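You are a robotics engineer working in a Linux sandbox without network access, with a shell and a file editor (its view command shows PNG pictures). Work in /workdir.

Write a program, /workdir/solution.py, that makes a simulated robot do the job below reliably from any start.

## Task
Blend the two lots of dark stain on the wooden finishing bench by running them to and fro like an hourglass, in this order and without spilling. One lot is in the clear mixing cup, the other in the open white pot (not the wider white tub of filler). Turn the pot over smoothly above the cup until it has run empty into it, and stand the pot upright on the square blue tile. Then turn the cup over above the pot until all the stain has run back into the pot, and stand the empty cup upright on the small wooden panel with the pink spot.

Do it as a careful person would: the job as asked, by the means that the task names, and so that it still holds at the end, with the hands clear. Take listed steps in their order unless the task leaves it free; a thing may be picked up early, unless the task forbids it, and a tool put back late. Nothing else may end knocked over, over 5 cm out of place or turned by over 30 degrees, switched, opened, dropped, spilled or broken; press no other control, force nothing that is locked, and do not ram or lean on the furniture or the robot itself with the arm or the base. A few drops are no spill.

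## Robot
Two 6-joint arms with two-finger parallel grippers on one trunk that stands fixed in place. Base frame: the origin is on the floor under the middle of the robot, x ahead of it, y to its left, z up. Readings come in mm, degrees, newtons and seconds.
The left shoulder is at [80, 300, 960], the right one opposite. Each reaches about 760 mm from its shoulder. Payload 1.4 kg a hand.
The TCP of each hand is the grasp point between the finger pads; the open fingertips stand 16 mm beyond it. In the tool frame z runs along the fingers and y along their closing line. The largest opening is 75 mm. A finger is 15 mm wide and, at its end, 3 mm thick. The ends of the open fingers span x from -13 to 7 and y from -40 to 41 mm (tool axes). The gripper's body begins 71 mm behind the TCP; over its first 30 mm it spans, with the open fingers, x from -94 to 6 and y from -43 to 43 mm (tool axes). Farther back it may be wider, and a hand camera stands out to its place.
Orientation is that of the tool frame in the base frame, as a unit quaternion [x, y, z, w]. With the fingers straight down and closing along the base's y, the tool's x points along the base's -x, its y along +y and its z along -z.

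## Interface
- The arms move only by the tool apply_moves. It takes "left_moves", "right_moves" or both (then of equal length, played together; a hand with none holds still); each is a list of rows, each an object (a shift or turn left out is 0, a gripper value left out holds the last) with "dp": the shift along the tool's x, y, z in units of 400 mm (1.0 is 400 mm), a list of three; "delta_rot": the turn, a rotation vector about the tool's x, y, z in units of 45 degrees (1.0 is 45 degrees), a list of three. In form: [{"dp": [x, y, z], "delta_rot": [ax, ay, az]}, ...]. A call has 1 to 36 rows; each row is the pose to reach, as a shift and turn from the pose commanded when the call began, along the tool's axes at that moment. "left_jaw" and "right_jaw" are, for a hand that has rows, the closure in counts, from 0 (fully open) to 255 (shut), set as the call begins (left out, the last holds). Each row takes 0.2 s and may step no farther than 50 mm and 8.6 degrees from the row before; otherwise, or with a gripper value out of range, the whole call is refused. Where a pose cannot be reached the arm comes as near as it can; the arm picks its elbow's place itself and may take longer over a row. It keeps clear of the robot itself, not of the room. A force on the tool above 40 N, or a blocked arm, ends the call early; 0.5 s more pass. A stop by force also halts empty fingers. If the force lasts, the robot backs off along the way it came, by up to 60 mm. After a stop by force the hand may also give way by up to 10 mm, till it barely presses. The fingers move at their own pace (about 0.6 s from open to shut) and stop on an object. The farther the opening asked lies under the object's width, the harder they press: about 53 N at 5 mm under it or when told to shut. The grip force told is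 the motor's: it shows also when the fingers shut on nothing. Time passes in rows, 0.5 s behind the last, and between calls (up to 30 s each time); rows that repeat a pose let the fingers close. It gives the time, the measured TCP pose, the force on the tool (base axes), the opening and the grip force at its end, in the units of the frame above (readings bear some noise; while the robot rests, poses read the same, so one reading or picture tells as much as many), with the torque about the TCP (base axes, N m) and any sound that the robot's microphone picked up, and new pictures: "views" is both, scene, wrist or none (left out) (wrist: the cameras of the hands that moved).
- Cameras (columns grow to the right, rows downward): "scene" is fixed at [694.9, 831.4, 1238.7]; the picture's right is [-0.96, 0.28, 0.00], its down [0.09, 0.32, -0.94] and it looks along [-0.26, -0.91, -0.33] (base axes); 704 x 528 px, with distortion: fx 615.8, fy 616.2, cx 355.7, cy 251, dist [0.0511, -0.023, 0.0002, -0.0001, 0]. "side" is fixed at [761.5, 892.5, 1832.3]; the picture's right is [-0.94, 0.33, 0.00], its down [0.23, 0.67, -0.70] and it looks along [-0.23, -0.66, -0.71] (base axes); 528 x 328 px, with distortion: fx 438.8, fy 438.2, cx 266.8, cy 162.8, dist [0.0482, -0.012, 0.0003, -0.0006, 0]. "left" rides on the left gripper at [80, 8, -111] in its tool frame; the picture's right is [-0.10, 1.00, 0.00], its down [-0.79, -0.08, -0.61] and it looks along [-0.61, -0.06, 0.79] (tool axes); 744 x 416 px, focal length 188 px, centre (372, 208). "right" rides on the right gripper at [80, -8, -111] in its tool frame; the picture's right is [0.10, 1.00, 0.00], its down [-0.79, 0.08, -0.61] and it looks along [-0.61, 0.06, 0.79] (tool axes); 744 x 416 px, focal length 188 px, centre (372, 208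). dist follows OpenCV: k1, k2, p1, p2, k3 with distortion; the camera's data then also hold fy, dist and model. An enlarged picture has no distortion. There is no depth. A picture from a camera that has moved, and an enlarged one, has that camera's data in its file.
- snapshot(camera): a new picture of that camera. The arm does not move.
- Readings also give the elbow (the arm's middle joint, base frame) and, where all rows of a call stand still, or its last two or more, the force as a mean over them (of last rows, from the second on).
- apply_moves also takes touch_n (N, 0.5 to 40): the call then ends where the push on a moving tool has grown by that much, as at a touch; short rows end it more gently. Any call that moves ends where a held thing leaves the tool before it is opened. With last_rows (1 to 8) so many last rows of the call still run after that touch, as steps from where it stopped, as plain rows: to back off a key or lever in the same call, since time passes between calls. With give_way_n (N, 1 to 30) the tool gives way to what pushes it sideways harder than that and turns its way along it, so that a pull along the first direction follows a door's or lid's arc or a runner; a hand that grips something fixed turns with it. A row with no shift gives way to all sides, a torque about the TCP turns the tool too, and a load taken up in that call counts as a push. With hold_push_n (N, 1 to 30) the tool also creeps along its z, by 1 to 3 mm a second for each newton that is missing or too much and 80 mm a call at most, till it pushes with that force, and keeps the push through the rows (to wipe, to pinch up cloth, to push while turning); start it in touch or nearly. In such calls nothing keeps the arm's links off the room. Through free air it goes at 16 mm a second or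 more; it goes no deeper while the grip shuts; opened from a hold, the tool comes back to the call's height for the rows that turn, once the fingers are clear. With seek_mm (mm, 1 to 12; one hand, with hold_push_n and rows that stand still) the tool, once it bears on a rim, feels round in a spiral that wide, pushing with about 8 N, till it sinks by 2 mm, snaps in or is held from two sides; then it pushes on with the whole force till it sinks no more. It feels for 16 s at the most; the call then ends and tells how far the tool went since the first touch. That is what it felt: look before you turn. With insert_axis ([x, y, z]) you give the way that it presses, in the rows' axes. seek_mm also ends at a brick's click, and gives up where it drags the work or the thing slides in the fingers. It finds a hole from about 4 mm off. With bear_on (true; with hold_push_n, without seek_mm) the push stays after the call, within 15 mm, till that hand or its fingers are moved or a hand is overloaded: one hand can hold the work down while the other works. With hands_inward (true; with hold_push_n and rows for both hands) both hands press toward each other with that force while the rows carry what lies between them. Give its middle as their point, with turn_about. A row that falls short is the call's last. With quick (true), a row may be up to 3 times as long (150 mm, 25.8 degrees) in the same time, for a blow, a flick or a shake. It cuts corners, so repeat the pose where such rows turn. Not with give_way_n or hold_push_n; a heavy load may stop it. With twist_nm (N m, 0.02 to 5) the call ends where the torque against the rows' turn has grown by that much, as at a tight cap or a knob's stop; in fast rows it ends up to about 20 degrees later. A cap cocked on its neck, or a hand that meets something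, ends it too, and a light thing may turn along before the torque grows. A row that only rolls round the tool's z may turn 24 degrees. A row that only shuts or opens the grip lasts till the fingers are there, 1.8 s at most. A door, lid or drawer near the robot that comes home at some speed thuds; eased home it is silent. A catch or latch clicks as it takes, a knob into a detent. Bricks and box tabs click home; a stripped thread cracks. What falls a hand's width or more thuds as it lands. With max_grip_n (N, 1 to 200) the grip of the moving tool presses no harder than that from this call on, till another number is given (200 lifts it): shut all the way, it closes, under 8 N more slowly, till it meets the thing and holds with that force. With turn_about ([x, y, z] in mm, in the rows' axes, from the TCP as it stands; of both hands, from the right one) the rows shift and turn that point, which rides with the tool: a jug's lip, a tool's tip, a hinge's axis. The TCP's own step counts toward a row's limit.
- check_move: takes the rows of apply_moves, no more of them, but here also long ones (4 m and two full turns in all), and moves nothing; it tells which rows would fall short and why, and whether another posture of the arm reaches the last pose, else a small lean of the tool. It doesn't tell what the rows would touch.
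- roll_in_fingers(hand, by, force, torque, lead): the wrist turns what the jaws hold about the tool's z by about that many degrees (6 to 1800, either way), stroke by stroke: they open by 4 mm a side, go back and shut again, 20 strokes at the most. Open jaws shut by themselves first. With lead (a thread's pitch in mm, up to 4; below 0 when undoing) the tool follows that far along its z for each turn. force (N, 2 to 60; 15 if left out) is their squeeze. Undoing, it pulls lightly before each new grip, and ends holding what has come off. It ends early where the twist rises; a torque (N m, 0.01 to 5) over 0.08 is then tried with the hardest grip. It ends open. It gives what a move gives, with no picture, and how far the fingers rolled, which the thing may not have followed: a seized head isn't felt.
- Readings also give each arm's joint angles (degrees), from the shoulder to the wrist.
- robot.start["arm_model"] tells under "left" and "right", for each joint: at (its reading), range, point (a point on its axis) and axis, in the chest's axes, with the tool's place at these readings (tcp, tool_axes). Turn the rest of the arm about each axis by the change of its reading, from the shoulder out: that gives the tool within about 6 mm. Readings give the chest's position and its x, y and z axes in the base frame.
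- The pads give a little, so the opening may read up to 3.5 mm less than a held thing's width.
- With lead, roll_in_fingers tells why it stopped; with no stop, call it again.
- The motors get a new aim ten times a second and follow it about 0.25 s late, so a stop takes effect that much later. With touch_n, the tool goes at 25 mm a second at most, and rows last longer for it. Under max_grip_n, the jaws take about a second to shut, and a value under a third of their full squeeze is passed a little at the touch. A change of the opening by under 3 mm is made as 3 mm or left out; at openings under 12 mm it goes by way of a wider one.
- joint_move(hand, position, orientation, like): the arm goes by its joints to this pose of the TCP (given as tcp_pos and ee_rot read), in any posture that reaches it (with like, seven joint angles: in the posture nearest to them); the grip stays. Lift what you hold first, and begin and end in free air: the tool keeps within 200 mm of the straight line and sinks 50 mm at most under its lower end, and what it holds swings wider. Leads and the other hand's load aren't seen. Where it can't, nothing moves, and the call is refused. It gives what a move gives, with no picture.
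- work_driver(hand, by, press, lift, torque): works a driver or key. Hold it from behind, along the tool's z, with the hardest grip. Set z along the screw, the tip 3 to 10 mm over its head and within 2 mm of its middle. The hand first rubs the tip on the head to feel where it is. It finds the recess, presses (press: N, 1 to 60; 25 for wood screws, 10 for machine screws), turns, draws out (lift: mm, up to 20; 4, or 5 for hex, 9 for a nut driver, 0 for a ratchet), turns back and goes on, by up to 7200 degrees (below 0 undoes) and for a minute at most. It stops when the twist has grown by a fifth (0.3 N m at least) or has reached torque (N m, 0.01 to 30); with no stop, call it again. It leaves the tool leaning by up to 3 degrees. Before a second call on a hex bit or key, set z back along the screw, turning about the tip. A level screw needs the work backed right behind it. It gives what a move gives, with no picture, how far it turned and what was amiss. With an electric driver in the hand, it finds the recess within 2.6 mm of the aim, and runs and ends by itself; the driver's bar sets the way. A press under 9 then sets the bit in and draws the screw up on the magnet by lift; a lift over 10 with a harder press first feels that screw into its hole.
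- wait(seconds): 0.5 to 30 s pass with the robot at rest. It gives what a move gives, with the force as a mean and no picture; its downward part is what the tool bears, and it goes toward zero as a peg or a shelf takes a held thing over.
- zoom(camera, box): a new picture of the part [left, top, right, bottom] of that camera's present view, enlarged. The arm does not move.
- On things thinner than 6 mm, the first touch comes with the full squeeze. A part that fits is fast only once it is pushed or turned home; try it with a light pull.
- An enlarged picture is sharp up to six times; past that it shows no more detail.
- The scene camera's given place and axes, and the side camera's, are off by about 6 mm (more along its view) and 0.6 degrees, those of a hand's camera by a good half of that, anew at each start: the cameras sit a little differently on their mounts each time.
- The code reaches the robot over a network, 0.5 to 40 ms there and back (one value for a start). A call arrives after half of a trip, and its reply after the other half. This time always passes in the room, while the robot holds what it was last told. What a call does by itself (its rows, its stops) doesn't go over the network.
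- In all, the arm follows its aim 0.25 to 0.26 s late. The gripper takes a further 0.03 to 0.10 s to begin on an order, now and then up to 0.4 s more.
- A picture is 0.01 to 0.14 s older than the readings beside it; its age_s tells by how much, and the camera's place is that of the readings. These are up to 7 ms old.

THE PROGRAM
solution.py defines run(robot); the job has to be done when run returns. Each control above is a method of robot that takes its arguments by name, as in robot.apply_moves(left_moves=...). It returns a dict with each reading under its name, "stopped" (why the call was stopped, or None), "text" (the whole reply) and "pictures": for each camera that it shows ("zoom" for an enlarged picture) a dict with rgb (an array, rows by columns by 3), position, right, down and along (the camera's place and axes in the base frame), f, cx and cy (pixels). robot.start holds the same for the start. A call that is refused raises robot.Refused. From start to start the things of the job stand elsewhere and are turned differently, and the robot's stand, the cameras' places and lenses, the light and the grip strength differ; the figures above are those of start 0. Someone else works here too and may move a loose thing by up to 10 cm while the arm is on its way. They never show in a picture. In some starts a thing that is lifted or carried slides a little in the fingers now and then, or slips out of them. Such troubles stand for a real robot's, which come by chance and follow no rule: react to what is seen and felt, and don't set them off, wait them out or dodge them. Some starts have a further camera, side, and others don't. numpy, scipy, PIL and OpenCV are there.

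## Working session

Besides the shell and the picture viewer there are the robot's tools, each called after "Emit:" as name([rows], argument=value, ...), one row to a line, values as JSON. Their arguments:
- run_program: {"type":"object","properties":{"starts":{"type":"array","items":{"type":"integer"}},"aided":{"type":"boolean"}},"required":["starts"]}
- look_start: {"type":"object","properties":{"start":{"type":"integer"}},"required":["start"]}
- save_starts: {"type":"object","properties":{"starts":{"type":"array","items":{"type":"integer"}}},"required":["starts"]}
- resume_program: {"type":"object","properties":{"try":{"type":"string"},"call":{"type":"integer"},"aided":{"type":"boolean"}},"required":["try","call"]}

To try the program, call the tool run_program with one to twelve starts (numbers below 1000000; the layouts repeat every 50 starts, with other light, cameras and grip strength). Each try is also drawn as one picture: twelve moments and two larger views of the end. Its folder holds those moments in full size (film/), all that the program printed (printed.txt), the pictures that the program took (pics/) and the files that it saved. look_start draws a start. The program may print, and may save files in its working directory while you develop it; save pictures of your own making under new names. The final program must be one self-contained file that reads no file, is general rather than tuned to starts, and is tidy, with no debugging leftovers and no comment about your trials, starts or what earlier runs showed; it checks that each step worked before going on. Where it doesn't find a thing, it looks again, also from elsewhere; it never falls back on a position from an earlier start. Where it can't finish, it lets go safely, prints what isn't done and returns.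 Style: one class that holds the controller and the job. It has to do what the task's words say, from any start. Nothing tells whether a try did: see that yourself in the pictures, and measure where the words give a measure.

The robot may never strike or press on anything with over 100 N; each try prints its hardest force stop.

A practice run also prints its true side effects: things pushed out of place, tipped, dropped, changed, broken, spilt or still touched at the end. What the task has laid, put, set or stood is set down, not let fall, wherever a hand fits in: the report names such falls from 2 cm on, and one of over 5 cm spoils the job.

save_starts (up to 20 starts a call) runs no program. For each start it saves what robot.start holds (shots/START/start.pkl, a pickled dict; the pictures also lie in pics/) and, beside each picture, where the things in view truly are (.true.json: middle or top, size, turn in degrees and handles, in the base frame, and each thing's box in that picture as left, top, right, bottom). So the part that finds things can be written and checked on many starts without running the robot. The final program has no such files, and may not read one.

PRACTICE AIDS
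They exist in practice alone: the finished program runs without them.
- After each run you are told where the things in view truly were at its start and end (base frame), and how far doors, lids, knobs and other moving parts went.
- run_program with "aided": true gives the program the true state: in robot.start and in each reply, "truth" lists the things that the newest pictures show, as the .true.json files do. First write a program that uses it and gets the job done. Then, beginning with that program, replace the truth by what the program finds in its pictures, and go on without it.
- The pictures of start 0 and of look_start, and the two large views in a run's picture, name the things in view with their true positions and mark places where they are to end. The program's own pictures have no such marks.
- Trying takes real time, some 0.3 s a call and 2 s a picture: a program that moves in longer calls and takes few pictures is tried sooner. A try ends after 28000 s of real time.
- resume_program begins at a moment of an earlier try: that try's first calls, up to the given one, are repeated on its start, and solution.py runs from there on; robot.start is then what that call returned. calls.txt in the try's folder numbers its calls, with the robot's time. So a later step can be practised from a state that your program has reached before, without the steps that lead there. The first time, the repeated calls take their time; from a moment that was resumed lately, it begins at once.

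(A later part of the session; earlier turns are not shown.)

View /workdir/v/chk_a.png

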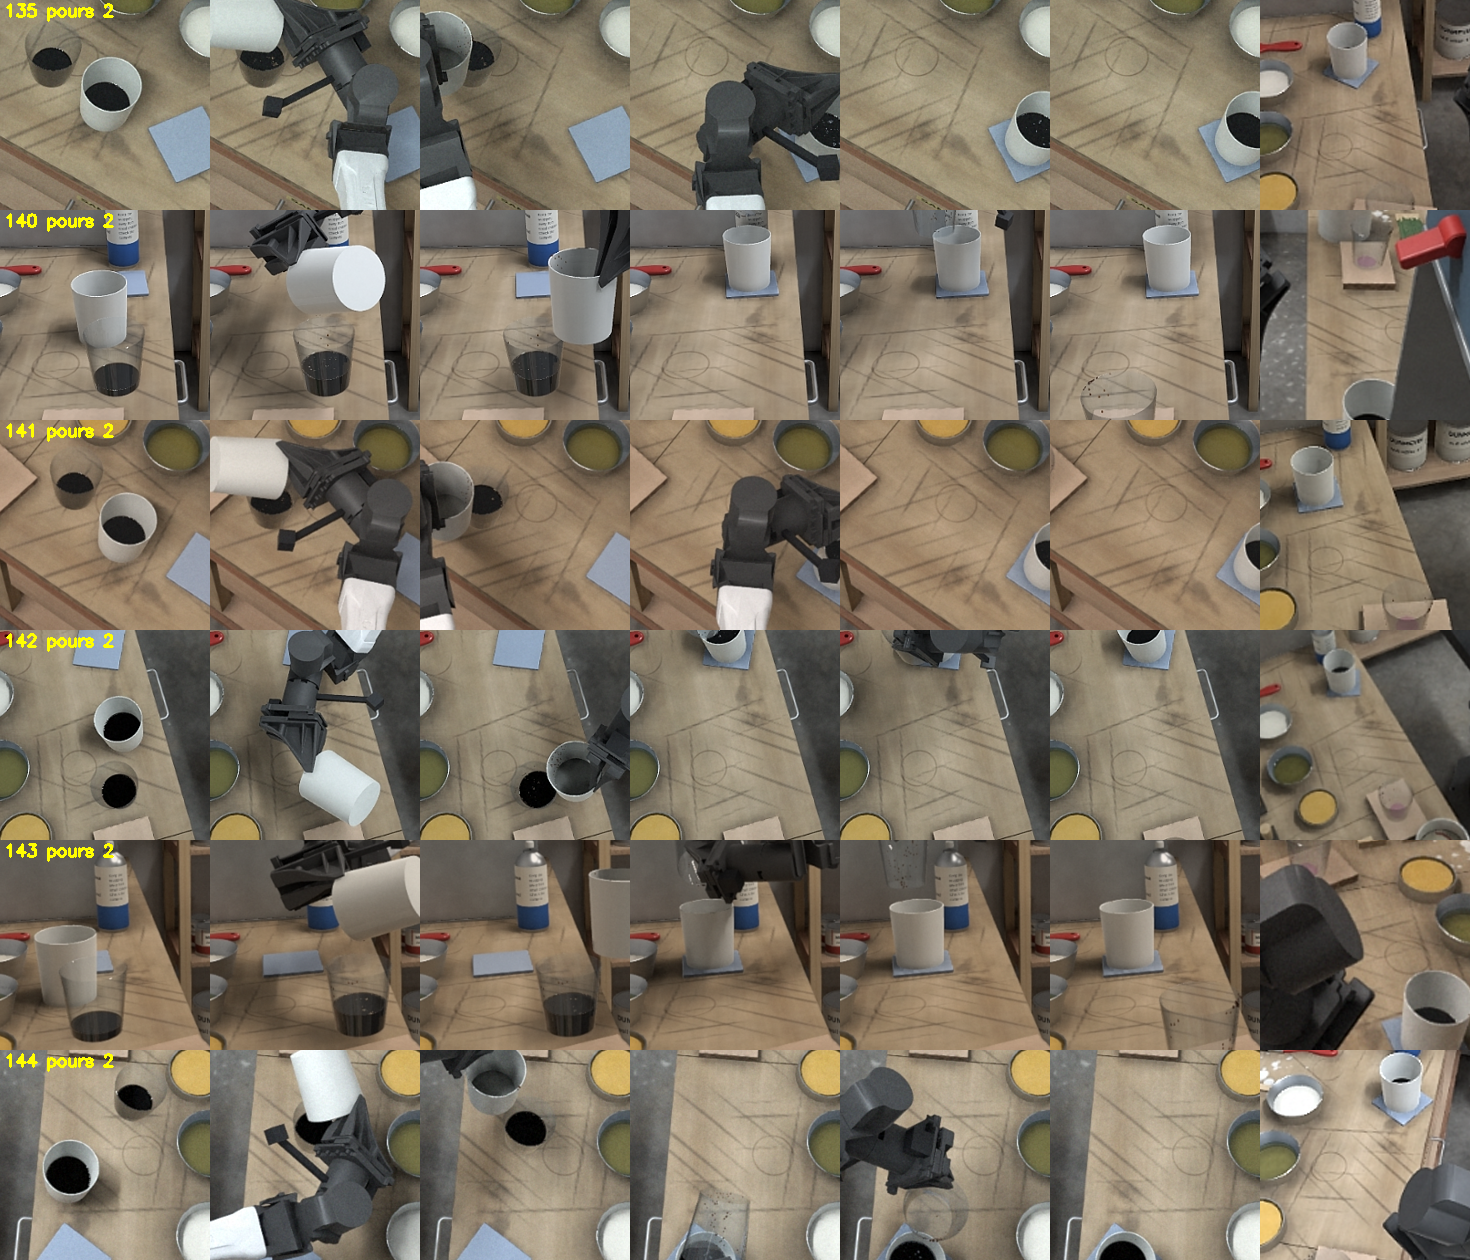

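View /workdir/v/chk_b.png

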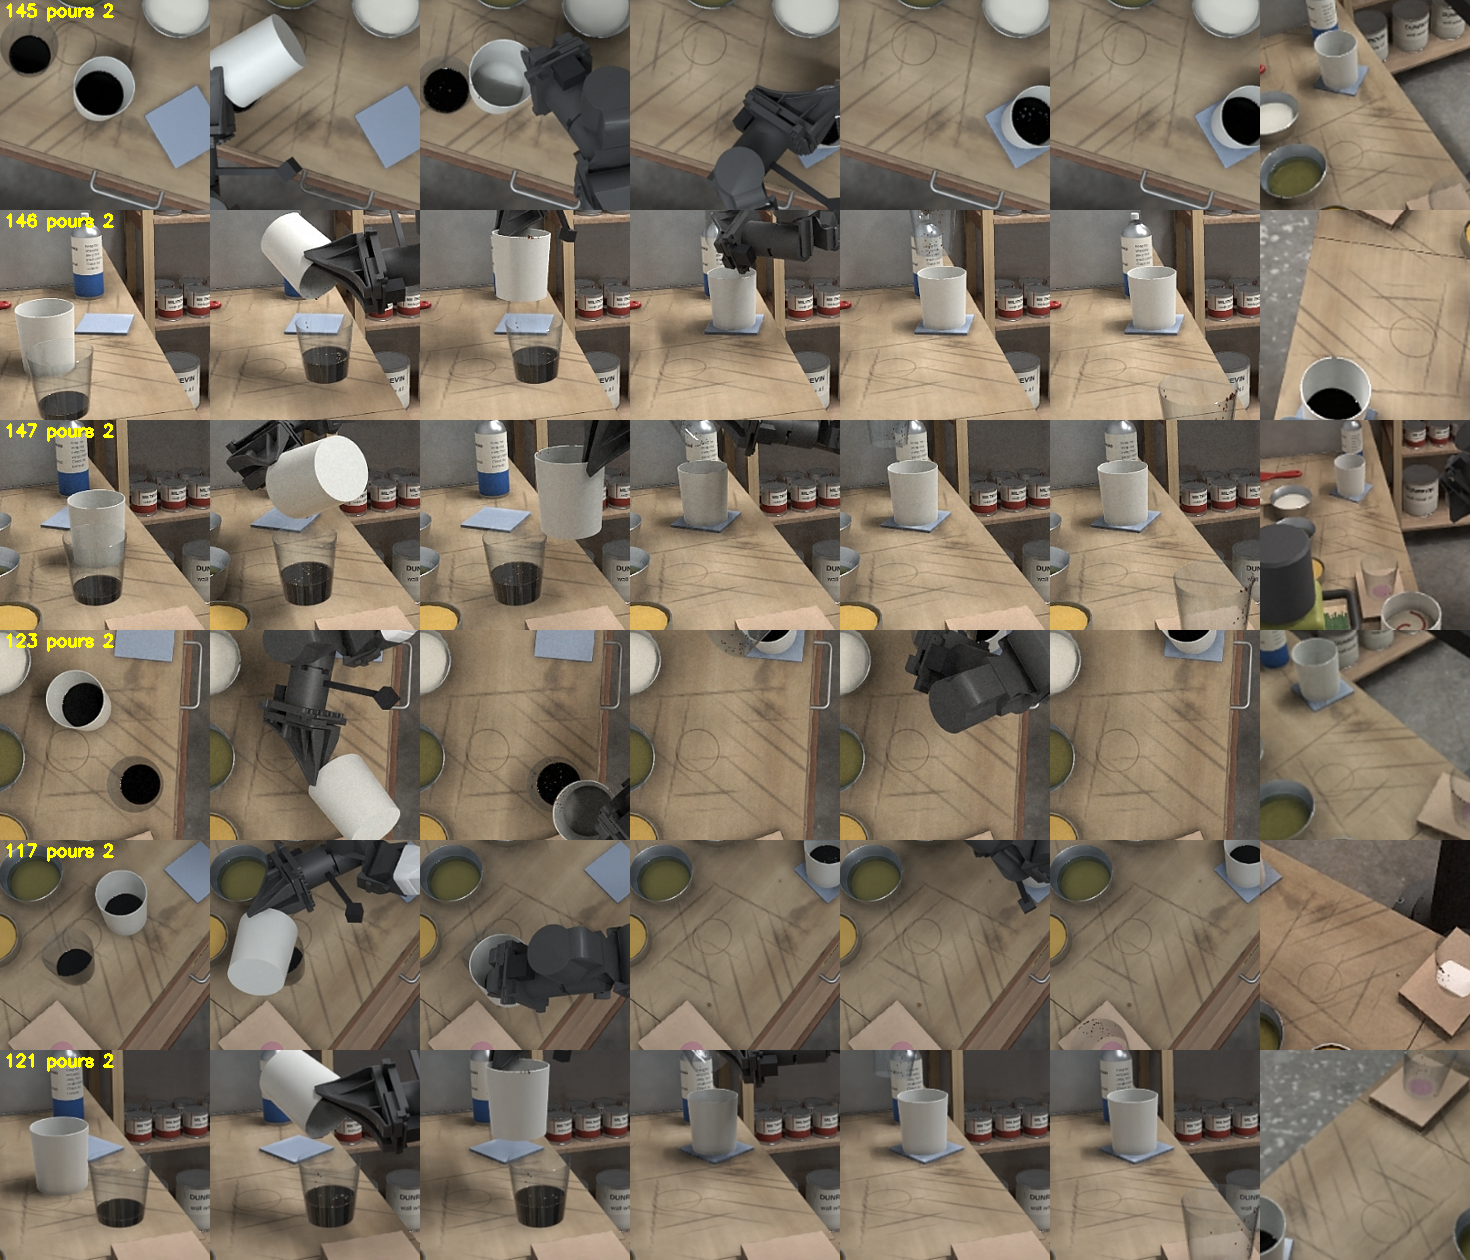

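Emit:
run_program(starts=[200,201,202,203,204,205,206,207,208,210,211,212])

```text
start 200: the program ran to its end; ended at 231 s after 232 calls; force stops 0; side effects: none; picture: runs/030_start200/film.png
truly, at the start (base frame, mm): stain pot middle [540.0, -26.0, 900.0], turned -125.0 degrees; mixing cup middle [542.0, 119.0, 895.0], turned 115.0 degrees; wall tile middle [586.0, -201.0, 853.0], turned -155.0 degrees; filled panel middle [561.0, 290.0, 859.0], turned -90.0 degrees; spray can middle [560.0, -330.0, 933.0], turned 90.0 degrees; filler tub middle [521.0, 450.0, 900.0], turned -90.0 degrees; spray can button middle [560.0, -330.0, 1027.0], slid to -0.0 (shut 0.0, open 4.0); painted slat middle [681.0, 410.0, 860.0], turned -90.0 degrees; wax tin middle [741.0, 190.0, 864.0], turned -90.0 degrees; sanding drawer middle [644.0, -140.0, 663.0], slid to 0.0 (shut 0.0, open 360.0); painted slat middle [771.0, 410.0, 860.0], turned -90.0 degrees; primer dish middle [761.0, -110.0, 873.0], turned -180.0 degrees; oil dish middle [761.0, 50.0, 873.0], turned -180.0 degrees; paint brush middle [840.0, -290.0, 858.0], turned 0.0 degrees
truly, at the end (base frame, mm): stain pot middle [589.0, -197.0, 907.0], turned 177.0 degrees; mixing cup middle [563.0, 292.0, 913.0], turned 110.0 degrees; wall tile middle [586.0, -201.0, 853.0], turned -155.0 degrees; filled panel middle [561.0, 290.0, 859.0], turned -90.0 degrees; spray can button middle [560.0, -330.0, 1027.0], slid to -0.0 (shut 0.0, open 4.0); spray can middle [560.0, -330.0, 933.0], turned 90.0 degrees; filler tub middle [521.0, 450.0, 900.0], turned -90.0 degrees; hood fan switch middle [525.0, -480.0, 1378.0], turned to -0.0 degrees (shut 0.0, open 50.0); painted slat middle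 [681.0, 410.0, 860.0], turned -90.0 degrees; wax tin middle [741.0, 190.0, 864.0], turned -90.0 degrees
truly, parts that move: spray can button slides from 0 (shut) to 4 (open) mm: -0 at the start, -0 to -0 on the way, -0 at the end; sanding drawer slides from 0 (shut) to 360 (open) mm: 0 at the start, 0 to 0 on the way, 0 at the end; hood fan switch turns from 0 (shut) to 50 (open) degrees: -0 at the start, -0 to -0 on the way, -0 at the end; mixer speed dial turns from 0 (shut) to 160 (open) degrees: 0 at the start, 0 to 0 on the way, 0 at the end
The stain is blended; the pot stands on the tile and the cup on the panel.

start 201: the program ran to its end; ended at 301 s after 289 calls; force stops 0; side effects: none; picture: runs/030_start201/film.png
truly, at the start (base frame, mm): stain pot middle [644.0, -42.0, 900.0], turned 118.0 degrees; mixing cup middle [590.0, 121.0, 895.0], turned 24.0 degrees; wall tile middle [617.0, -198.0, 853.0], turned 2.0 degrees; filled panel middle [557.0, 255.0, 859.0], turned 173.0 degrees; spray can middle [560.0, -330.0, 933.0], turned 90.0 degrees; filler tub middle [560.0, 415.0, 900.0], turned -90.0 degrees; spray can button middle [560.0, -330.0, 1027.0], slid to -0.0 (shut 0.0, open 4.0); painted slat middle [720.0, 375.0, 860.0], turned -90.0 degrees; sanding drawer middle [644.0, -140.0, 663.0], slid to 0.0 (shut 0.0, open 360.0); mixer speed dial middle [660.0, 605.0, 905.0], turned to 0.0 degrees (shut 0.0, open 160.0); wax tin middle [780.0, 155.0, 864.0], turned -90.0 degrees; painted slat middle [810.0, 375.0, 860.0], turned -90.0 degrees; primer dish middle [800.0, -145.0, 873.0], turned -180.0 degrees
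truly, at the end (base frame, mm): stain pot middle [623.0, -196.0, 907.0], turned 65.0 degrees; mixing cup middle [562.0, 256.0, 913.0], turned 31.0 degrees; wall tile middle [617.0, -198.0, 853.0], turned 2.0 degrees; filled panel middle [557.0, 255.0, 859.0], turned 173.0 degrees; spray can button middle [560.0, -330.0, 1027.0], slid to -0.0 (shut 0.0, open 4.0); spray can middle [560.0, -330.0, 933.0], turned 90.0 degrees; filler tub middle [560.0, 415.0, 900.0], turned -90.0 degrees; hood fan switch middle [525.0, -480.0, 1378.0], turned to -0.0 degrees (shut 0.0, open 50.0); painted slat middle [720.0, 375.0, 860.0], turned -90.0 degrees
truly, parts that move: spray can button slides from 0 (shut) to 4 (open) mm: -0 at the start, -0 to -0 on the way, -0 at the end; sanding drawer slides from 0 (shut) to 360 (open) mm: 0 at the start, 0 to 0 on the way, 0 at the end; mixer speed dial turns from 0 (shut) to 160 (open) degrees: 0 at the start, 0 to 0 on the way, 0 at the end; hood fan switch turns from 0 (shut) to 50 (open) degrees: -0 at the start, -0 to -0 on the way, -0 at the end
The stain is blended; the pot stands on the tile and the cup on the panel.

start 202: the program ran to its end; ended at 312 s after 327 calls; force stops 0; side effects: none; picture: runs/030_start202/film.png
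truly, at the start (base frame, mm): stain pot middle [714.0, 69.0, 900.0], turned 85.0 degrees; mixing cup middle [599.0, 169.0, 895.0], turned -99.0 degrees; wall tile middle [565.0, -100.0, 853.0], turned -9.0 degrees; filled panel middle [650.0, 325.0, 859.0], turned -90.0 degrees; spray can middle [610.0, -330.0, 933.0], turned 90.0 degrees; spray can button middle [610.0, -330.0, 1028.0], slid to -0.0 (shut 0.0, open 4.0); filler tub middle [610.0, 485.0, 900.0], turned -90.0 degrees; painted slat middle [770.0, 445.0, 860.0], turned -90.0 degrees; sanding drawer middle [694.0, -140.0, 663.0], slid to 0.0 (shut 0.0, open 360.0); mixer speed dial middle [710.0, 605.0, 905.0], turned to 0.0 degrees (shut 0.0, open 160.0); wax tin middle [830.0, 225.0, 864.0], turned -90.0 degrees
truly, at the end (base frame, mm): stain pot middle [567.0, -98.0, 907.0], turned 61.0 degrees; mixing cup middle [657.0, 327.0, 913.0], turned -65.0 degrees; wall tile middle [565.0, -100.0, 853.0], turned -9.0 degrees; filled panel middle [650.0, 325.0, 859.0], turned -90.0 degrees; spray can button middle [610.0, -330.0, 1028.0], slid to -0.0 (shut 0.0, open 4.0); spray can middle [610.0, -330.0, 933.0], turned 90.0 degrees; hood fan switch middle [575.0, -480.0, 1378.0], turned to -0.0 degrees (shut 0.0, open 50.0); filler tub middle [610.0, 485.0, 900.0], turned -90.0 degrees
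truly, parts that move: spray can button slides from 0 (shut) to 4 (open) mm: -0 at the start, -0 to -0 on the way, -0 at the end; sanding drawer slides from 0 (shut) to 360 (open) mm: 0 at the start, 0 to 0 on the way, 0 at the end; mixer speed dial turns from 0 (shut) to 160 (open) degrees: 0 at the start, 0 to 0 on the way, 0 at the end; hood fan switch turns from 0 (shut) to 50 (open) degrees: -0 at the start, -0 to -0 on the way, -0 at the end
The stain is blended; the pot stands on the tile and the cup on the panel.

start 203: the program ran to its end; ended at 227 s after 224 calls; force stops 0; side effects: none; picture: runs/030_start203/film.png
truly, at the start (base frame, mm): stain pot middle [577.0, -39.0, 900.0], turned 3.0 degrees; mixing cup middle [555.0, 95.0, 895.0], turned 54.0 degrees; wall tile middle [548.0, -200.0, 853.0], turned 62.0 degrees; filled panel middle [546.0, 268.0, 859.0], turned -165.0 degrees; spray can middle [560.0, -380.0, 933.0], turned 90.0 degrees; filler tub middle [560.0, 432.0, 900.0], turned -90.0 degrees; spray can button middle [560.0, -380.0, 1028.0], slid to -0.0 (shut 0.0, open 4.0); painted slat middle [720.0, 392.0, 860.0], turned -90.0 degrees; sanding drawer middle [644.0, -190.0, 663.0], slid to 0.0 (shut 0.0, open 360.0); wax tin middle [780.0, 172.0, 864.0], turned -90.0 degrees; painted slat middle [810.0, 392.0, 860.0], turned -90.0 degrees; primer dish middle [800.0, -128.0, 873.0], turned -180.0 degrees
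truly, at the end (base frame, mm): stain pot middle [551.0, -197.0, 907.0], turned -12.0 degrees; mixing cup middle [550.0, 269.0, 913.0], turned 86.0 degrees; wall tile middle [548.0, -200.0, 853.0], turned 62.0 degrees; filled panel middle [546.0, 268.0, 859.0], turned -165.0 degrees; spray can button middle [560.0, -380.0, 1028.0], slid to -0.0 (shut 0.0, open 4.0); spray can middle [560.0, -380.0, 933.0], turned 90.0 degrees; filler tub middle [560.0, 432.0, 900.0], turned -90.0 degrees; hood fan switch middle [525.0, -530.0, 1378.0], turned to -0.0 degrees (shut 0.0, open 50.0); mixer speed dial middle [660.0, 555.0, 905.0], turned to 0.0 degrees (shut 0.0, open 160.0); painted slat middle [720.0, 392.0, 860.0], turned -90.0 degrees
truly, parts that move: spray can button slides from 0 (shut) to 4 (open) mm: -0 at the start, -0 to -0 on the way, -0 at the end; sanding drawer slides from 0 (shut) to 360 (open) mm: 0 at the start, 0 to 0 on the way, 0 at the end; hood fan switch turns from 0 (shut) to 50 (open) degrees: -0 at the start, -0 to -0 on the way, -0 at the end; mixer speed dial turns from 0 (shut) to 160 (open) degrees: 0 at the start, 0 to 0 on the way, 0 at the end
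The stain is blended; the pot stands on the tile and the cup on the panel.

start 204: the program ran to its end; ended at 281 s after 279 calls; force stops 0; side effects: none; picture: runs/030_start204/film.png
truly, at the start (base frame, mm): stain pot middle [591.0, -4.0, 900.0], turned 144.0 degrees; mixing cup middle [612.0, 133.0, 895.0], turned -88.0 degrees; wall tile middle [627.0, -174.0, 853.0], turned -24.0 degrees; filled panel middle [625.0, 276.0, 859.0], turned -167.0 degrees; spray can middle [560.0, -330.0, 933.0], turned 90.0 degrees; spray can button middle [560.0, -330.0, 1027.0], slid to -0.0 (shut 0.0, open 4.0); filler tub middle [611.0, 450.0, 900.0], turned -90.0 degrees; sanding drawer middle [644.0, -140.0, 663.0], slid to 0.0 (shut 0.0, open 360.0); painted slat middle [771.0, 410.0, 860.0], turned -90.0 degrees; mixer speed dial middle [660.0, 605.0, 905.0], turned to 0.0 degrees (shut 0.0, open 160.0); wax tin middle [831.0, 190.0, 864.0], turned -90.0 degrees; paint brush middle [840.0, -290.0, 858.0], turned 0.0 degrees
truly, at the end (base frame, mm): stain pot middle [628.0, -172.0, 907.0], turned 117.0 degrees; mixing cup middle [627.0, 277.0, 913.0], turned -57.0 degrees; wall tile middle [627.0, -174.0, 853.0], turned -24.0 degrees; filled panel middle [625.0, 276.0, 859.0], turned -167.0 degrees; spray can button middle [560.0, -330.0, 1027.0], slid to -0.0 (shut 0.0, open 4.0); spray can middle [560.0, -330.0, 933.0], turned 90.0 degrees; hood fan switch middle [525.0, -480.0, 1378.0], turned to -0.0 degrees (shut 0.0, open 50.0); filler tub middle [611.0, 450.0, 900.0], turned -90.0 degrees
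truly, parts that move: spray can button slides from 0 (shut) to 4 (open) mm: -0 at the start, -0 to -0 on the way, -0 at the end; sanding drawer slides from 0 (shut) to 360 (open) mm: 0 at the start, 0 to 0 on the way, 0 at the end; mixer speed dial turns from 0 (shut) to 160 (open) degrees: 0 at the start, 0 to 0 on the way, 0 at the end; hood fan switch turns from 0 (shut) to 50 (open) degrees: -0 at the start, -0 to -0 on the way, -0 at the end
The stain is blended; the pot stands on the tile and the cup on the panel.

start 205: the program ran to its end; ended at 301 s after 286 calls; force stops 0; side effects: none; picture: runs/030_start205/film.png
truly, at the start (base frame, mm): stain pot middle [585.0, -34.0, 900.0], turned 170.0 degrees; mixing cup middle [655.0, 146.0, 895.0], turned -177.0 degrees; wall tile middle [615.0, -219.0, 853.0], turned -115.0 degrees; filled panel middle [644.0, 290.0, 859.0], turned -90.0 degrees; spray can middle [560.0, -330.0, 933.0], turned 90.0 degrees; spray can button middle [560.0, -330.0, 1027.0], slid to -0.0 (shut 0.0, open 4.0); filler tub middle [604.0, 450.0, 900.0], turned -90.0 degrees; sanding drawer middle [644.0, -140.0, 663.0], slid to 0.0 (shut 0.0, open 360.0); painted slat middle [764.0, 410.0, 860.0], turned -90.0 degrees; mixer speed dial middle [660.0, 605.0, 905.0], turned to 0.0 degrees (shut 0.0, open 160.0); wax tin middle [824.0, 190.0, 864.0], turned -90.0 degrees; paint brush middle [840.0, -290.0, 858.0], turned 0.0 degrees
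truly, at the end (base frame, mm): stain pot middle [618.0, -217.0, 907.0], turned 125.0 degrees; mixing cup middle [646.0, 292.0, 913.0], turned -160.0 degrees; wall tile middle [615.0, -219.0, 853.0], turned -115.0 degrees; filled panel middle [644.0, 290.0, 859.0], turned -90.0 degrees; spray can button middle [560.0, -330.0, 1027.0], slid to -0.0 (shut 0.0, open 4.0); spray can middle [560.0, -330.0, 933.0], turned 90.0 degrees; hood fan switch middle [525.0, -480.0, 1378.0], turned to -0.0 degrees (shut 0.0, open 50.0); filler tub middle [604.0, 450.0, 900.0], turned -90.0 degrees
truly, parts that move: spray can button slides from 0 (shut) to 4 (open) mm: -0 at the start, -0 to -0 on the way, -0 at the end; sanding drawer slides from 0 (shut) to 360 (open) mm: 0 at the start, 0 to 0 on the way, 0 at the end; mixer speed dial turns from 0 (shut) to 160 (open) degrees: 0 at the start, 0 to 0 on the way, 0 at the end; hood fan switch turns from 0 (shut) to 50 (open) degrees: -0 at the start, -0 to -0 on the way, -0 at the end
The stain is blended; the pot stands on the tile and the cup on the panel.

start 206: the program ran to its end; ended at 236 s after 226 calls; force stops 0; side effects: none; picture: runs/030_start206/film.png
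truly, at the start (base frame, mm): stain pot middle [579.0, -90.0, 900.0], turned 141.0 degrees; mixing cup middle [530.0, 102.0, 895.0], turned -180.0 degrees; wall tile middle [565.0, -246.0, 853.0], turned 159.0 degrees; filled panel middle [555.0, 262.0, 859.0], turned 95.0 degrees; spray can middle [560.0, -380.0, 933.0], turned 90.0 degrees; filler tub middle [560.0, 427.0, 900.0], turned -90.0 degrees; spray can button middle [560.0, -380.0, 1027.0], slid to -0.0 (shut 0.0, open 4.0); painted slat middle [720.0, 387.0, 860.0], turned -90.0 degrees; sanding drawer middle [644.0, -190.0, 663.0], slid to 0.0 (shut 0.0, open 360.0); mixer speed dial middle [660.0, 555.0, 905.0], turned to 0.0 degrees (shut 0.0, open 160.0); wax tin middle [780.0, 167.0, 864.0], turned -90.0 degrees; painted slat middle [810.0, 387.0, 860.0], turned -90.0 degrees; primer dish middle [800.0, -133.0, 873.0], turned -180.0 degrees
truly, at the end (base frame, mm): stain pot middle [568.0, -246.0, 907.0], turned 136.0 degrees; mixing cup middle [559.0, 264.0, 913.0], turned -173.0 degrees; wall tile middle [565.0, -246.0, 853.0], turned 159.0 degrees; filled panel middle [555.0, 262.0, 859.0], turned 95.0 degrees; spray can button middle [560.0, -380.0, 1027.0], slid to -0.0 (shut 0.0, open 4.0); spray can middle [560.0, -380.0, 933.0], turned 90.0 degrees; filler tub middle [560.0, 427.0, 900.0], turned -90.0 degrees; hood fan switch middle [525.0, -530.0, 1378.0], turned to -0.0 degrees (shut 0.0, open 50.0); painted slat middle [720.0, 387.0, 860.0], turned -90.0 degrees; mixer speed dial middle [660.0, 555.0, 905.0], turned to 0.0 degrees (shut 0.0, open 160.0)
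truly, parts that move: spray can button slides from 0 (shut) to 4 (open) mm: -0 at the start, -0 to -0 on the way, -0 at the end; sanding drawer slides from 0 (shut) to 360 (open) mm: 0 at the start, 0 to 0 on the way, 0 at the end; mixer speed dial turns from 0 (shut) to 160 (open) degrees: 0 at the start, 0 to 0 on the way, 0 at the end; hood fan switch turns from 0 (shut) to 50 (open) degrees: -0 at the start, -0 to -0 on the way, -0 at the end
The stain is blended; the pot stands on the tile and the cup on the panel.

start 207: the program ran to its end; ended at 287 s after 274 calls; force stops 0; side effects: none; picture: runs/030_start207/film.png
truly, at the start (base frame, mm): stain pot middle [521.0, -29.0, 900.0], turned -170.0 degrees; mixing cup middle [615.0, 108.0, 895.0], turned 177.0 degrees; wall tile middle [518.0, -213.0, 853.0], turned 10.0 degrees; filled panel middle [520.0, 284.0, 859.0], turned 82.0 degrees; spray can middle [560.0, -330.0, 933.0], turned 90.0 degrees; filler tub middle [515.0, 450.0, 900.0], turned -90.0 degrees; spray can button middle [560.0, -330.0, 1027.0], slid to -0.0 (shut 0.0, open 4.0); painted slat middle [675.0, 410.0, 860.0], turned -90.0 degrees; wax tin middle [735.0, 190.0, 864.0], turned -90.0 degrees; sanding drawer middle [644.0, -140.0, 663.0], slid to 0.0 (shut 0.0, open 360.0); painted slat middle [765.0, 410.0, 860.0], turned -90.0 degrees; mixer speed dial middle [660.0, 605.0, 905.0], turned to 0.0 degrees (shut 0.0, open 160.0); primer dish middle [755.0, -110.0, 873.0], turned -180.0 degrees; oil dish middle [755.0, 50.0, 873.0], turned -180.0 degrees; paint brush middle [840.0, -290.0, 858.0], turned 0.0 degrees
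truly, at the end (base frame, mm): stain pot middle [523.0, -216.0, 907.0], turned 174.0 degrees; mixing cup middle [524.0, 285.0, 913.0], turned -164.0 degrees; wall tile middle [518.0, -213.0, 853.0], turned 10.0 degrees; filled panel middle [520.0, 284.0, 859.0], turned 82.0 degrees; spray can button middle [560.0, -330.0, 1027.0], slid to -0.0 (shut 0.0, open 4.0); spray can middle [560.0, -330.0, 933.0], turned 90.0 degrees; filler tub middle [515.0, 450.0, 900.0], turned -90.0 degrees; hood fan switch middle [525.0, -480.0, 1378.0], turned to -0.0 degrees (shut 0.0, open 50.0); painted slat middle [675.0, 410.0, 860.0], turned -90.0 degrees; wax tin middle [735.0, 190.0, 864.0], turned -90.0 degrees
truly, parts that move: spray can button slides from 0 (shut) to 4 (open) mm: -0 at the start, -0 to -0 on the way, -0 at the end; sanding drawer slides from 0 (shut) to 360 (open) mm: 0 at the start, 0 to 0 on the way, 0 at the end; mixer speed dial turns from 0 (shut) to 160 (open) degrees: 0 at the start, 0 to 0 on the way, 0 at the end; hood fan switch turns from 0 (shut) to 50 (open) degrees: -0 at the start, -0 to -0 on the way, -0 at the end
The stain is blended; the pot stands on the tile and the cup on the panel.

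start 208: the program ran to its end; ended at 231 s after 223 calls; force stops 0; side effects: none; picture: runs/030_start208/film.png
truly, at the start (base frame, mm): stain pot middle [659.0, 12.0, 900.0], turned 87.0 degrees; mixing cup middle [553.0, 131.0, 895.0], turned 110.0 degrees; wall tile middle [593.0, -137.0, 853.0], turned 89.0 degrees; filled panel middle [568.0, 296.0, 859.0], turned 165.0 degrees; spray can middle [560.0, -280.0, 933.0], turned 90.0 degrees; spray can button middle [560.0, -280.0, 1027.0], slid to -0.0 (shut 0.0, open 4.0); filler tub middle [560.0, 465.0, 900.0], turned -90.0 degrees; painted slat middle [720.0, 425.0, 860.0], turned -90.0 degrees; sanding drawer middle [644.0, -90.0, 663.0], slid to 0.0 (shut 0.0, open 360.0); wax tin middle [780.0, 205.0, 864.0], turned -90.0 degrees; painted slat middle [810.0, 425.0, 860.0], turned -90.0 degrees; mixer speed dial middle [660.0, 655.0, 905.0], turned to 0.0 degrees (shut 0.0, open 160.0)
truly, at the end (base frame, mm): stain pot middle [596.0, -136.0, 907.0], turned 49.0 degrees; mixing cup middle [574.0, 296.0, 913.0], turned 142.0 degrees; wall tile middle [593.0, -137.0, 853.0], turned 89.0 degrees; filled panel middle [568.0, 296.0, 859.0], turned 165.0 degrees; spray can button middle [560.0, -280.0, 1027.0], slid to -0.0 (shut 0.0, open 4.0); spray can middle [560.0, -280.0, 933.0], turned 90.0 degrees; hood fan switch middle [525.0, -430.0, 1378.0], turned to -0.0 degrees (shut 0.0, open 50.0); filler tub middle [560.0, 465.0, 900.0], turned -90.0 degrees; painted slat middle [720.0, 425.0, 860.0], turned -90.0 degrees
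truly, parts that move: spray can button slides from 0 (shut) to 4 (open) mm: -0 at the start, -0 to -0 on the way, -0 at the end; sanding drawer slides from 0 (shut) to 360 (open) mm: 0 at the start, 0 to 0 on the way, 0 at the end; mixer speed dial turns from 0 (shut) to 160 (open) degrees: 0 at the start, 0 to 0 on the way, 0 at the end; hood fan switch turns from 0 (shut) to 50 (open) degrees: -0 at the start, -0 to -0 on the way, -0 at the end
The stain is blended; the pot stands on the tile and the cup on the panel.

start 210: the program ran to its end; ended at 283 s after 272 calls; force stops 0; side effects: none; picture: runs/030_start210/film.png
truly, at the start (base frame, mm): stain pot middle [519.0, 63.0, 900.0], turned 149.0 degrees; mixing cup middle [650.0, 180.0, 895.0], turned -94.0 degrees; wall tile middle [522.0, -215.0, 853.0], turned 169.0 degrees; filled panel middle [549.0, 339.0, 859.0], turned -87.0 degrees; spray can middle [560.0, -330.0, 933.0], turned 90.0 degrees; spray can button middle [560.0, -330.0, 1027.0], slid to -0.0 (shut 0.0, open 4.0); filler tub middle [560.0, 511.0, 900.0], turned -90.0 degrees; sanding drawer middle [644.0, -140.0, 663.0], slid to 0.0 (shut 0.0, open 360.0); painted slat middle [720.0, 470.0, 860.0], turned -90.0 degrees; wax tin middle [780.0, 251.0, 864.0], turned -90.0 degrees; mixer speed dial middle [660.0, 605.0, 905.0], turned to 0.0 degrees (shut 0.0, open 160.0); oil dish middle [800.0, 111.0, 873.0], turned -180.0 degrees; painted slat middle [810.0, 470.0, 860.0], turned -90.0 degrees
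truly, at the end (base frame, mm): stain pot middle [525.0, -220.0, 907.0], turned 129.0 degrees; mixing cup middle [552.0, 339.0, 913.0], turned -65.0 degrees; wall tile middle [522.0, -215.0, 853.0], turned 169.0 degrees; filled panel middle [549.0, 339.0, 859.0], turned -87.0 degrees; spray can button middle [560.0, -330.0, 1027.0], slid to -0.0 (shut 0.0, open 4.0); spray can middle [560.0, -330.0, 933.0], turned 90.0 degrees; hood fan switch middle [525.0, -480.0, 1378.0], turned to -0.0 degrees (shut 0.0, open 50.0); filler tub middle [560.0, 511.0, 900.0], turned -90.0 degrees
truly, parts that move: spray can button slides from 0 (shut) to 4 (open) mm: -0 at the start, -0 to -0 on the way, -0 at the end; sanding drawer slides from 0 (shut) to 360 (open) mm: 0 at the start, 0 to 0 on the way, 0 at the end; mixer speed dial turns from 0 (shut) to 160 (open) degrees: 0 at the start, 0 to 0 on the way, 0 at the end; hood fan switch turns from 0 (shut) to 50 (open) degrees: -0 at the start, -0 to -0 on the way, -0 at the end
The stain is blended; the pot stands on the tile and the cup on the panel.

start 211: the program ran to its end; ended at 281 s after 274 calls; force stops 0; side effects: none; picture: runs/030_start211/film.png
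truly, at the start (base frame, mm): stain pot middle [528.0, -39.0, 900.0], turned -23.0 degrees; mixing cup middle [629.0, 112.0, 895.0], turned -53.0 degrees; wall tile middle [664.0, -182.0, 853.0], turned 1.0 degrees; filled panel middle [585.0, 254.0, 859.0], turned -10.0 degrees; spray can middle [560.0, -280.0, 933.0], turned 90.0 degrees; spray can button middle [560.0, -280.0, 1027.0], slid to -0.0 (shut 0.0, open 4.0); filler tub middle [560.0, 453.0, 900.0], turned -90.0 degrees; painted slat middle [720.0, 413.0, 860.0], turned -90.0 degrees; sanding drawer middle [644.0, -90.0, 663.0], slid to 0.0 (shut 0.0, open 360.0); wax tin middle [780.0, 193.0, 864.0], turned -90.0 degrees; painted slat middle [810.0, 413.0, 860.0], turned -90.0 degrees; mixer speed dial middle [660.0, 655.0, 905.0], turned to 0.0 degrees (shut 0.0, open 160.0); primer dish middle [800.0, -107.0, 873.0], turned -180.0 degrees
truly, at the end (base frame, mm): stain pot middle [668.0, -182.0, 907.0], turned -37.0 degrees; mixing cup middle [589.0, 255.0, 913.0], turned -16.0 degrees; wall tile middle [664.0, -182.0, 853.0], turned 1.0 degrees; filled panel middle [585.0, 254.0, 859.0], turned -10.0 degrees; spray can button middle [560.0, -280.0, 1027.0], slid to -0.0 (shut 0.0, open 4.0); spray can middle [560.0, -280.0, 933.0], turned 90.0 degrees; hood fan switch middle [525.0, -430.0, 1378.0], turned to -0.0 degrees (shut 0.0, open 50.0); filler tub middle [560.0, 453.0, 900.0], turned -90.0 degrees; painted slat middle [720.0, 413.0, 860.0], turned -90.0 degrees
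truly, parts that move: spray can button slides from 0 (shut) to 4 (open) mm: -0 at the start, -0 to -0 on the way, -0 at the end; sanding drawer slides from 0 (shut) to 360 (open) mm: 0 at the start, 0 to 0 on the way, 0 at the end; mixer speed dial turns from 0 (shut) to 160 (open) degrees: 0 at the start, 0 to 0 on the way, 0 at the end; hood fan switch turns from 0 (shut) to 50 (open) degrees: -0 at the start, -0 to -0 on the way, -0 at the end
The stain is blended; the pot stands on the tile and the cup on the panel.

start 212: the program ran to its end; ended at 305 s after 282 calls; force stops 0; side effects: none; picture: runs/030_start212/film.png
truly, at the start (base frame, mm): stain pot middle [613.0, -2.0, 900.0], turned -51.0 degrees; mixing cup middle [680.0, 119.0, 895.0], turned 180.0 degrees; wall tile middle [690.0, -246.0, 853.0], turned 153.0 degrees; filled panel middle [650.0, 259.0, 859.0], turned -90.0 degrees; spray can middle [610.0, -380.0, 933.0], turned 90.0 degrees; filler tub middle [610.0, 419.0, 900.0], turned -90.0 degrees; spray can button middle [610.0, -380.0, 1027.0], slid to -0.0 (shut 0.0, open 4.0); painted slat middle [770.0, 379.0, 860.0], turned -90.0 degrees; sanding drawer middle [694.0, -190.0, 663.0], slid to 0.0 (shut 0.0, open 360.0); mixer speed dial middle [710.0, 555.0, 905.0], turned to 0.0 degrees (shut 0.0, open 160.0)
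truly, at the end (base frame, mm): stain pot middle [693.0, -247.0, 907.0], turned -65.0 degrees; mixing cup middle [654.0, 259.0, 913.0], turned -165.0 degrees; wall tile middle [690.0, -246.0, 853.0], turned 153.0 degrees; filled panel middle [650.0, 259.0, 859.0], turned -90.0 degrees; spray can button middle [610.0, -380.0, 1027.0], slid to -0.0 (shut 0.0, open 4.0); spray can middle [610.0, -380.0, 933.0], turned 90.0 degrees; filler tub middle [610.0, 419.0, 900.0], turned -90.0 degrees; hood fan switch middle [575.0, -530.0, 1378.0], turned to -0.0 degrees (shut 0.0, open 50.0)
truly, parts that move: spray can button slides from 0 (shut) to 4 (open) mm: -0 at the start, -0 to -0 on the way, -0 at the end; sanding drawer slides from 0 (shut) to 360 (open) mm: 0 at the start, 0 to 0 on the way, 0 at the end; mixer speed dial turns from 0 (shut) to 160 (open) degrees: 0 at the start, 0 to 0 on the way, 0 at the end; hood fan switch turns from 0 (shut) to 50 (open) degrees: -0 at the start, -0 to -0 on the way, -0 at the end
The stain is blended; the pot stands on the tile and the cup on the panel.
```

```bash
cd /workdir && cmp core.py solution.py && cmp solution.py runs/030_start212/solution.py && echo same && cat runs/030_start*/printed.txt | sort | uniq -c && python3 chk.py v/chk_c.png runs/030_start{200,201,202,203,204,205} && python3 chk.py v/chk_d.png runs/030_start{206,207,208,210,211,212}
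```

```text
same
     12 The stain is blended; the pot stands on the tile and the cup on the panel.
```

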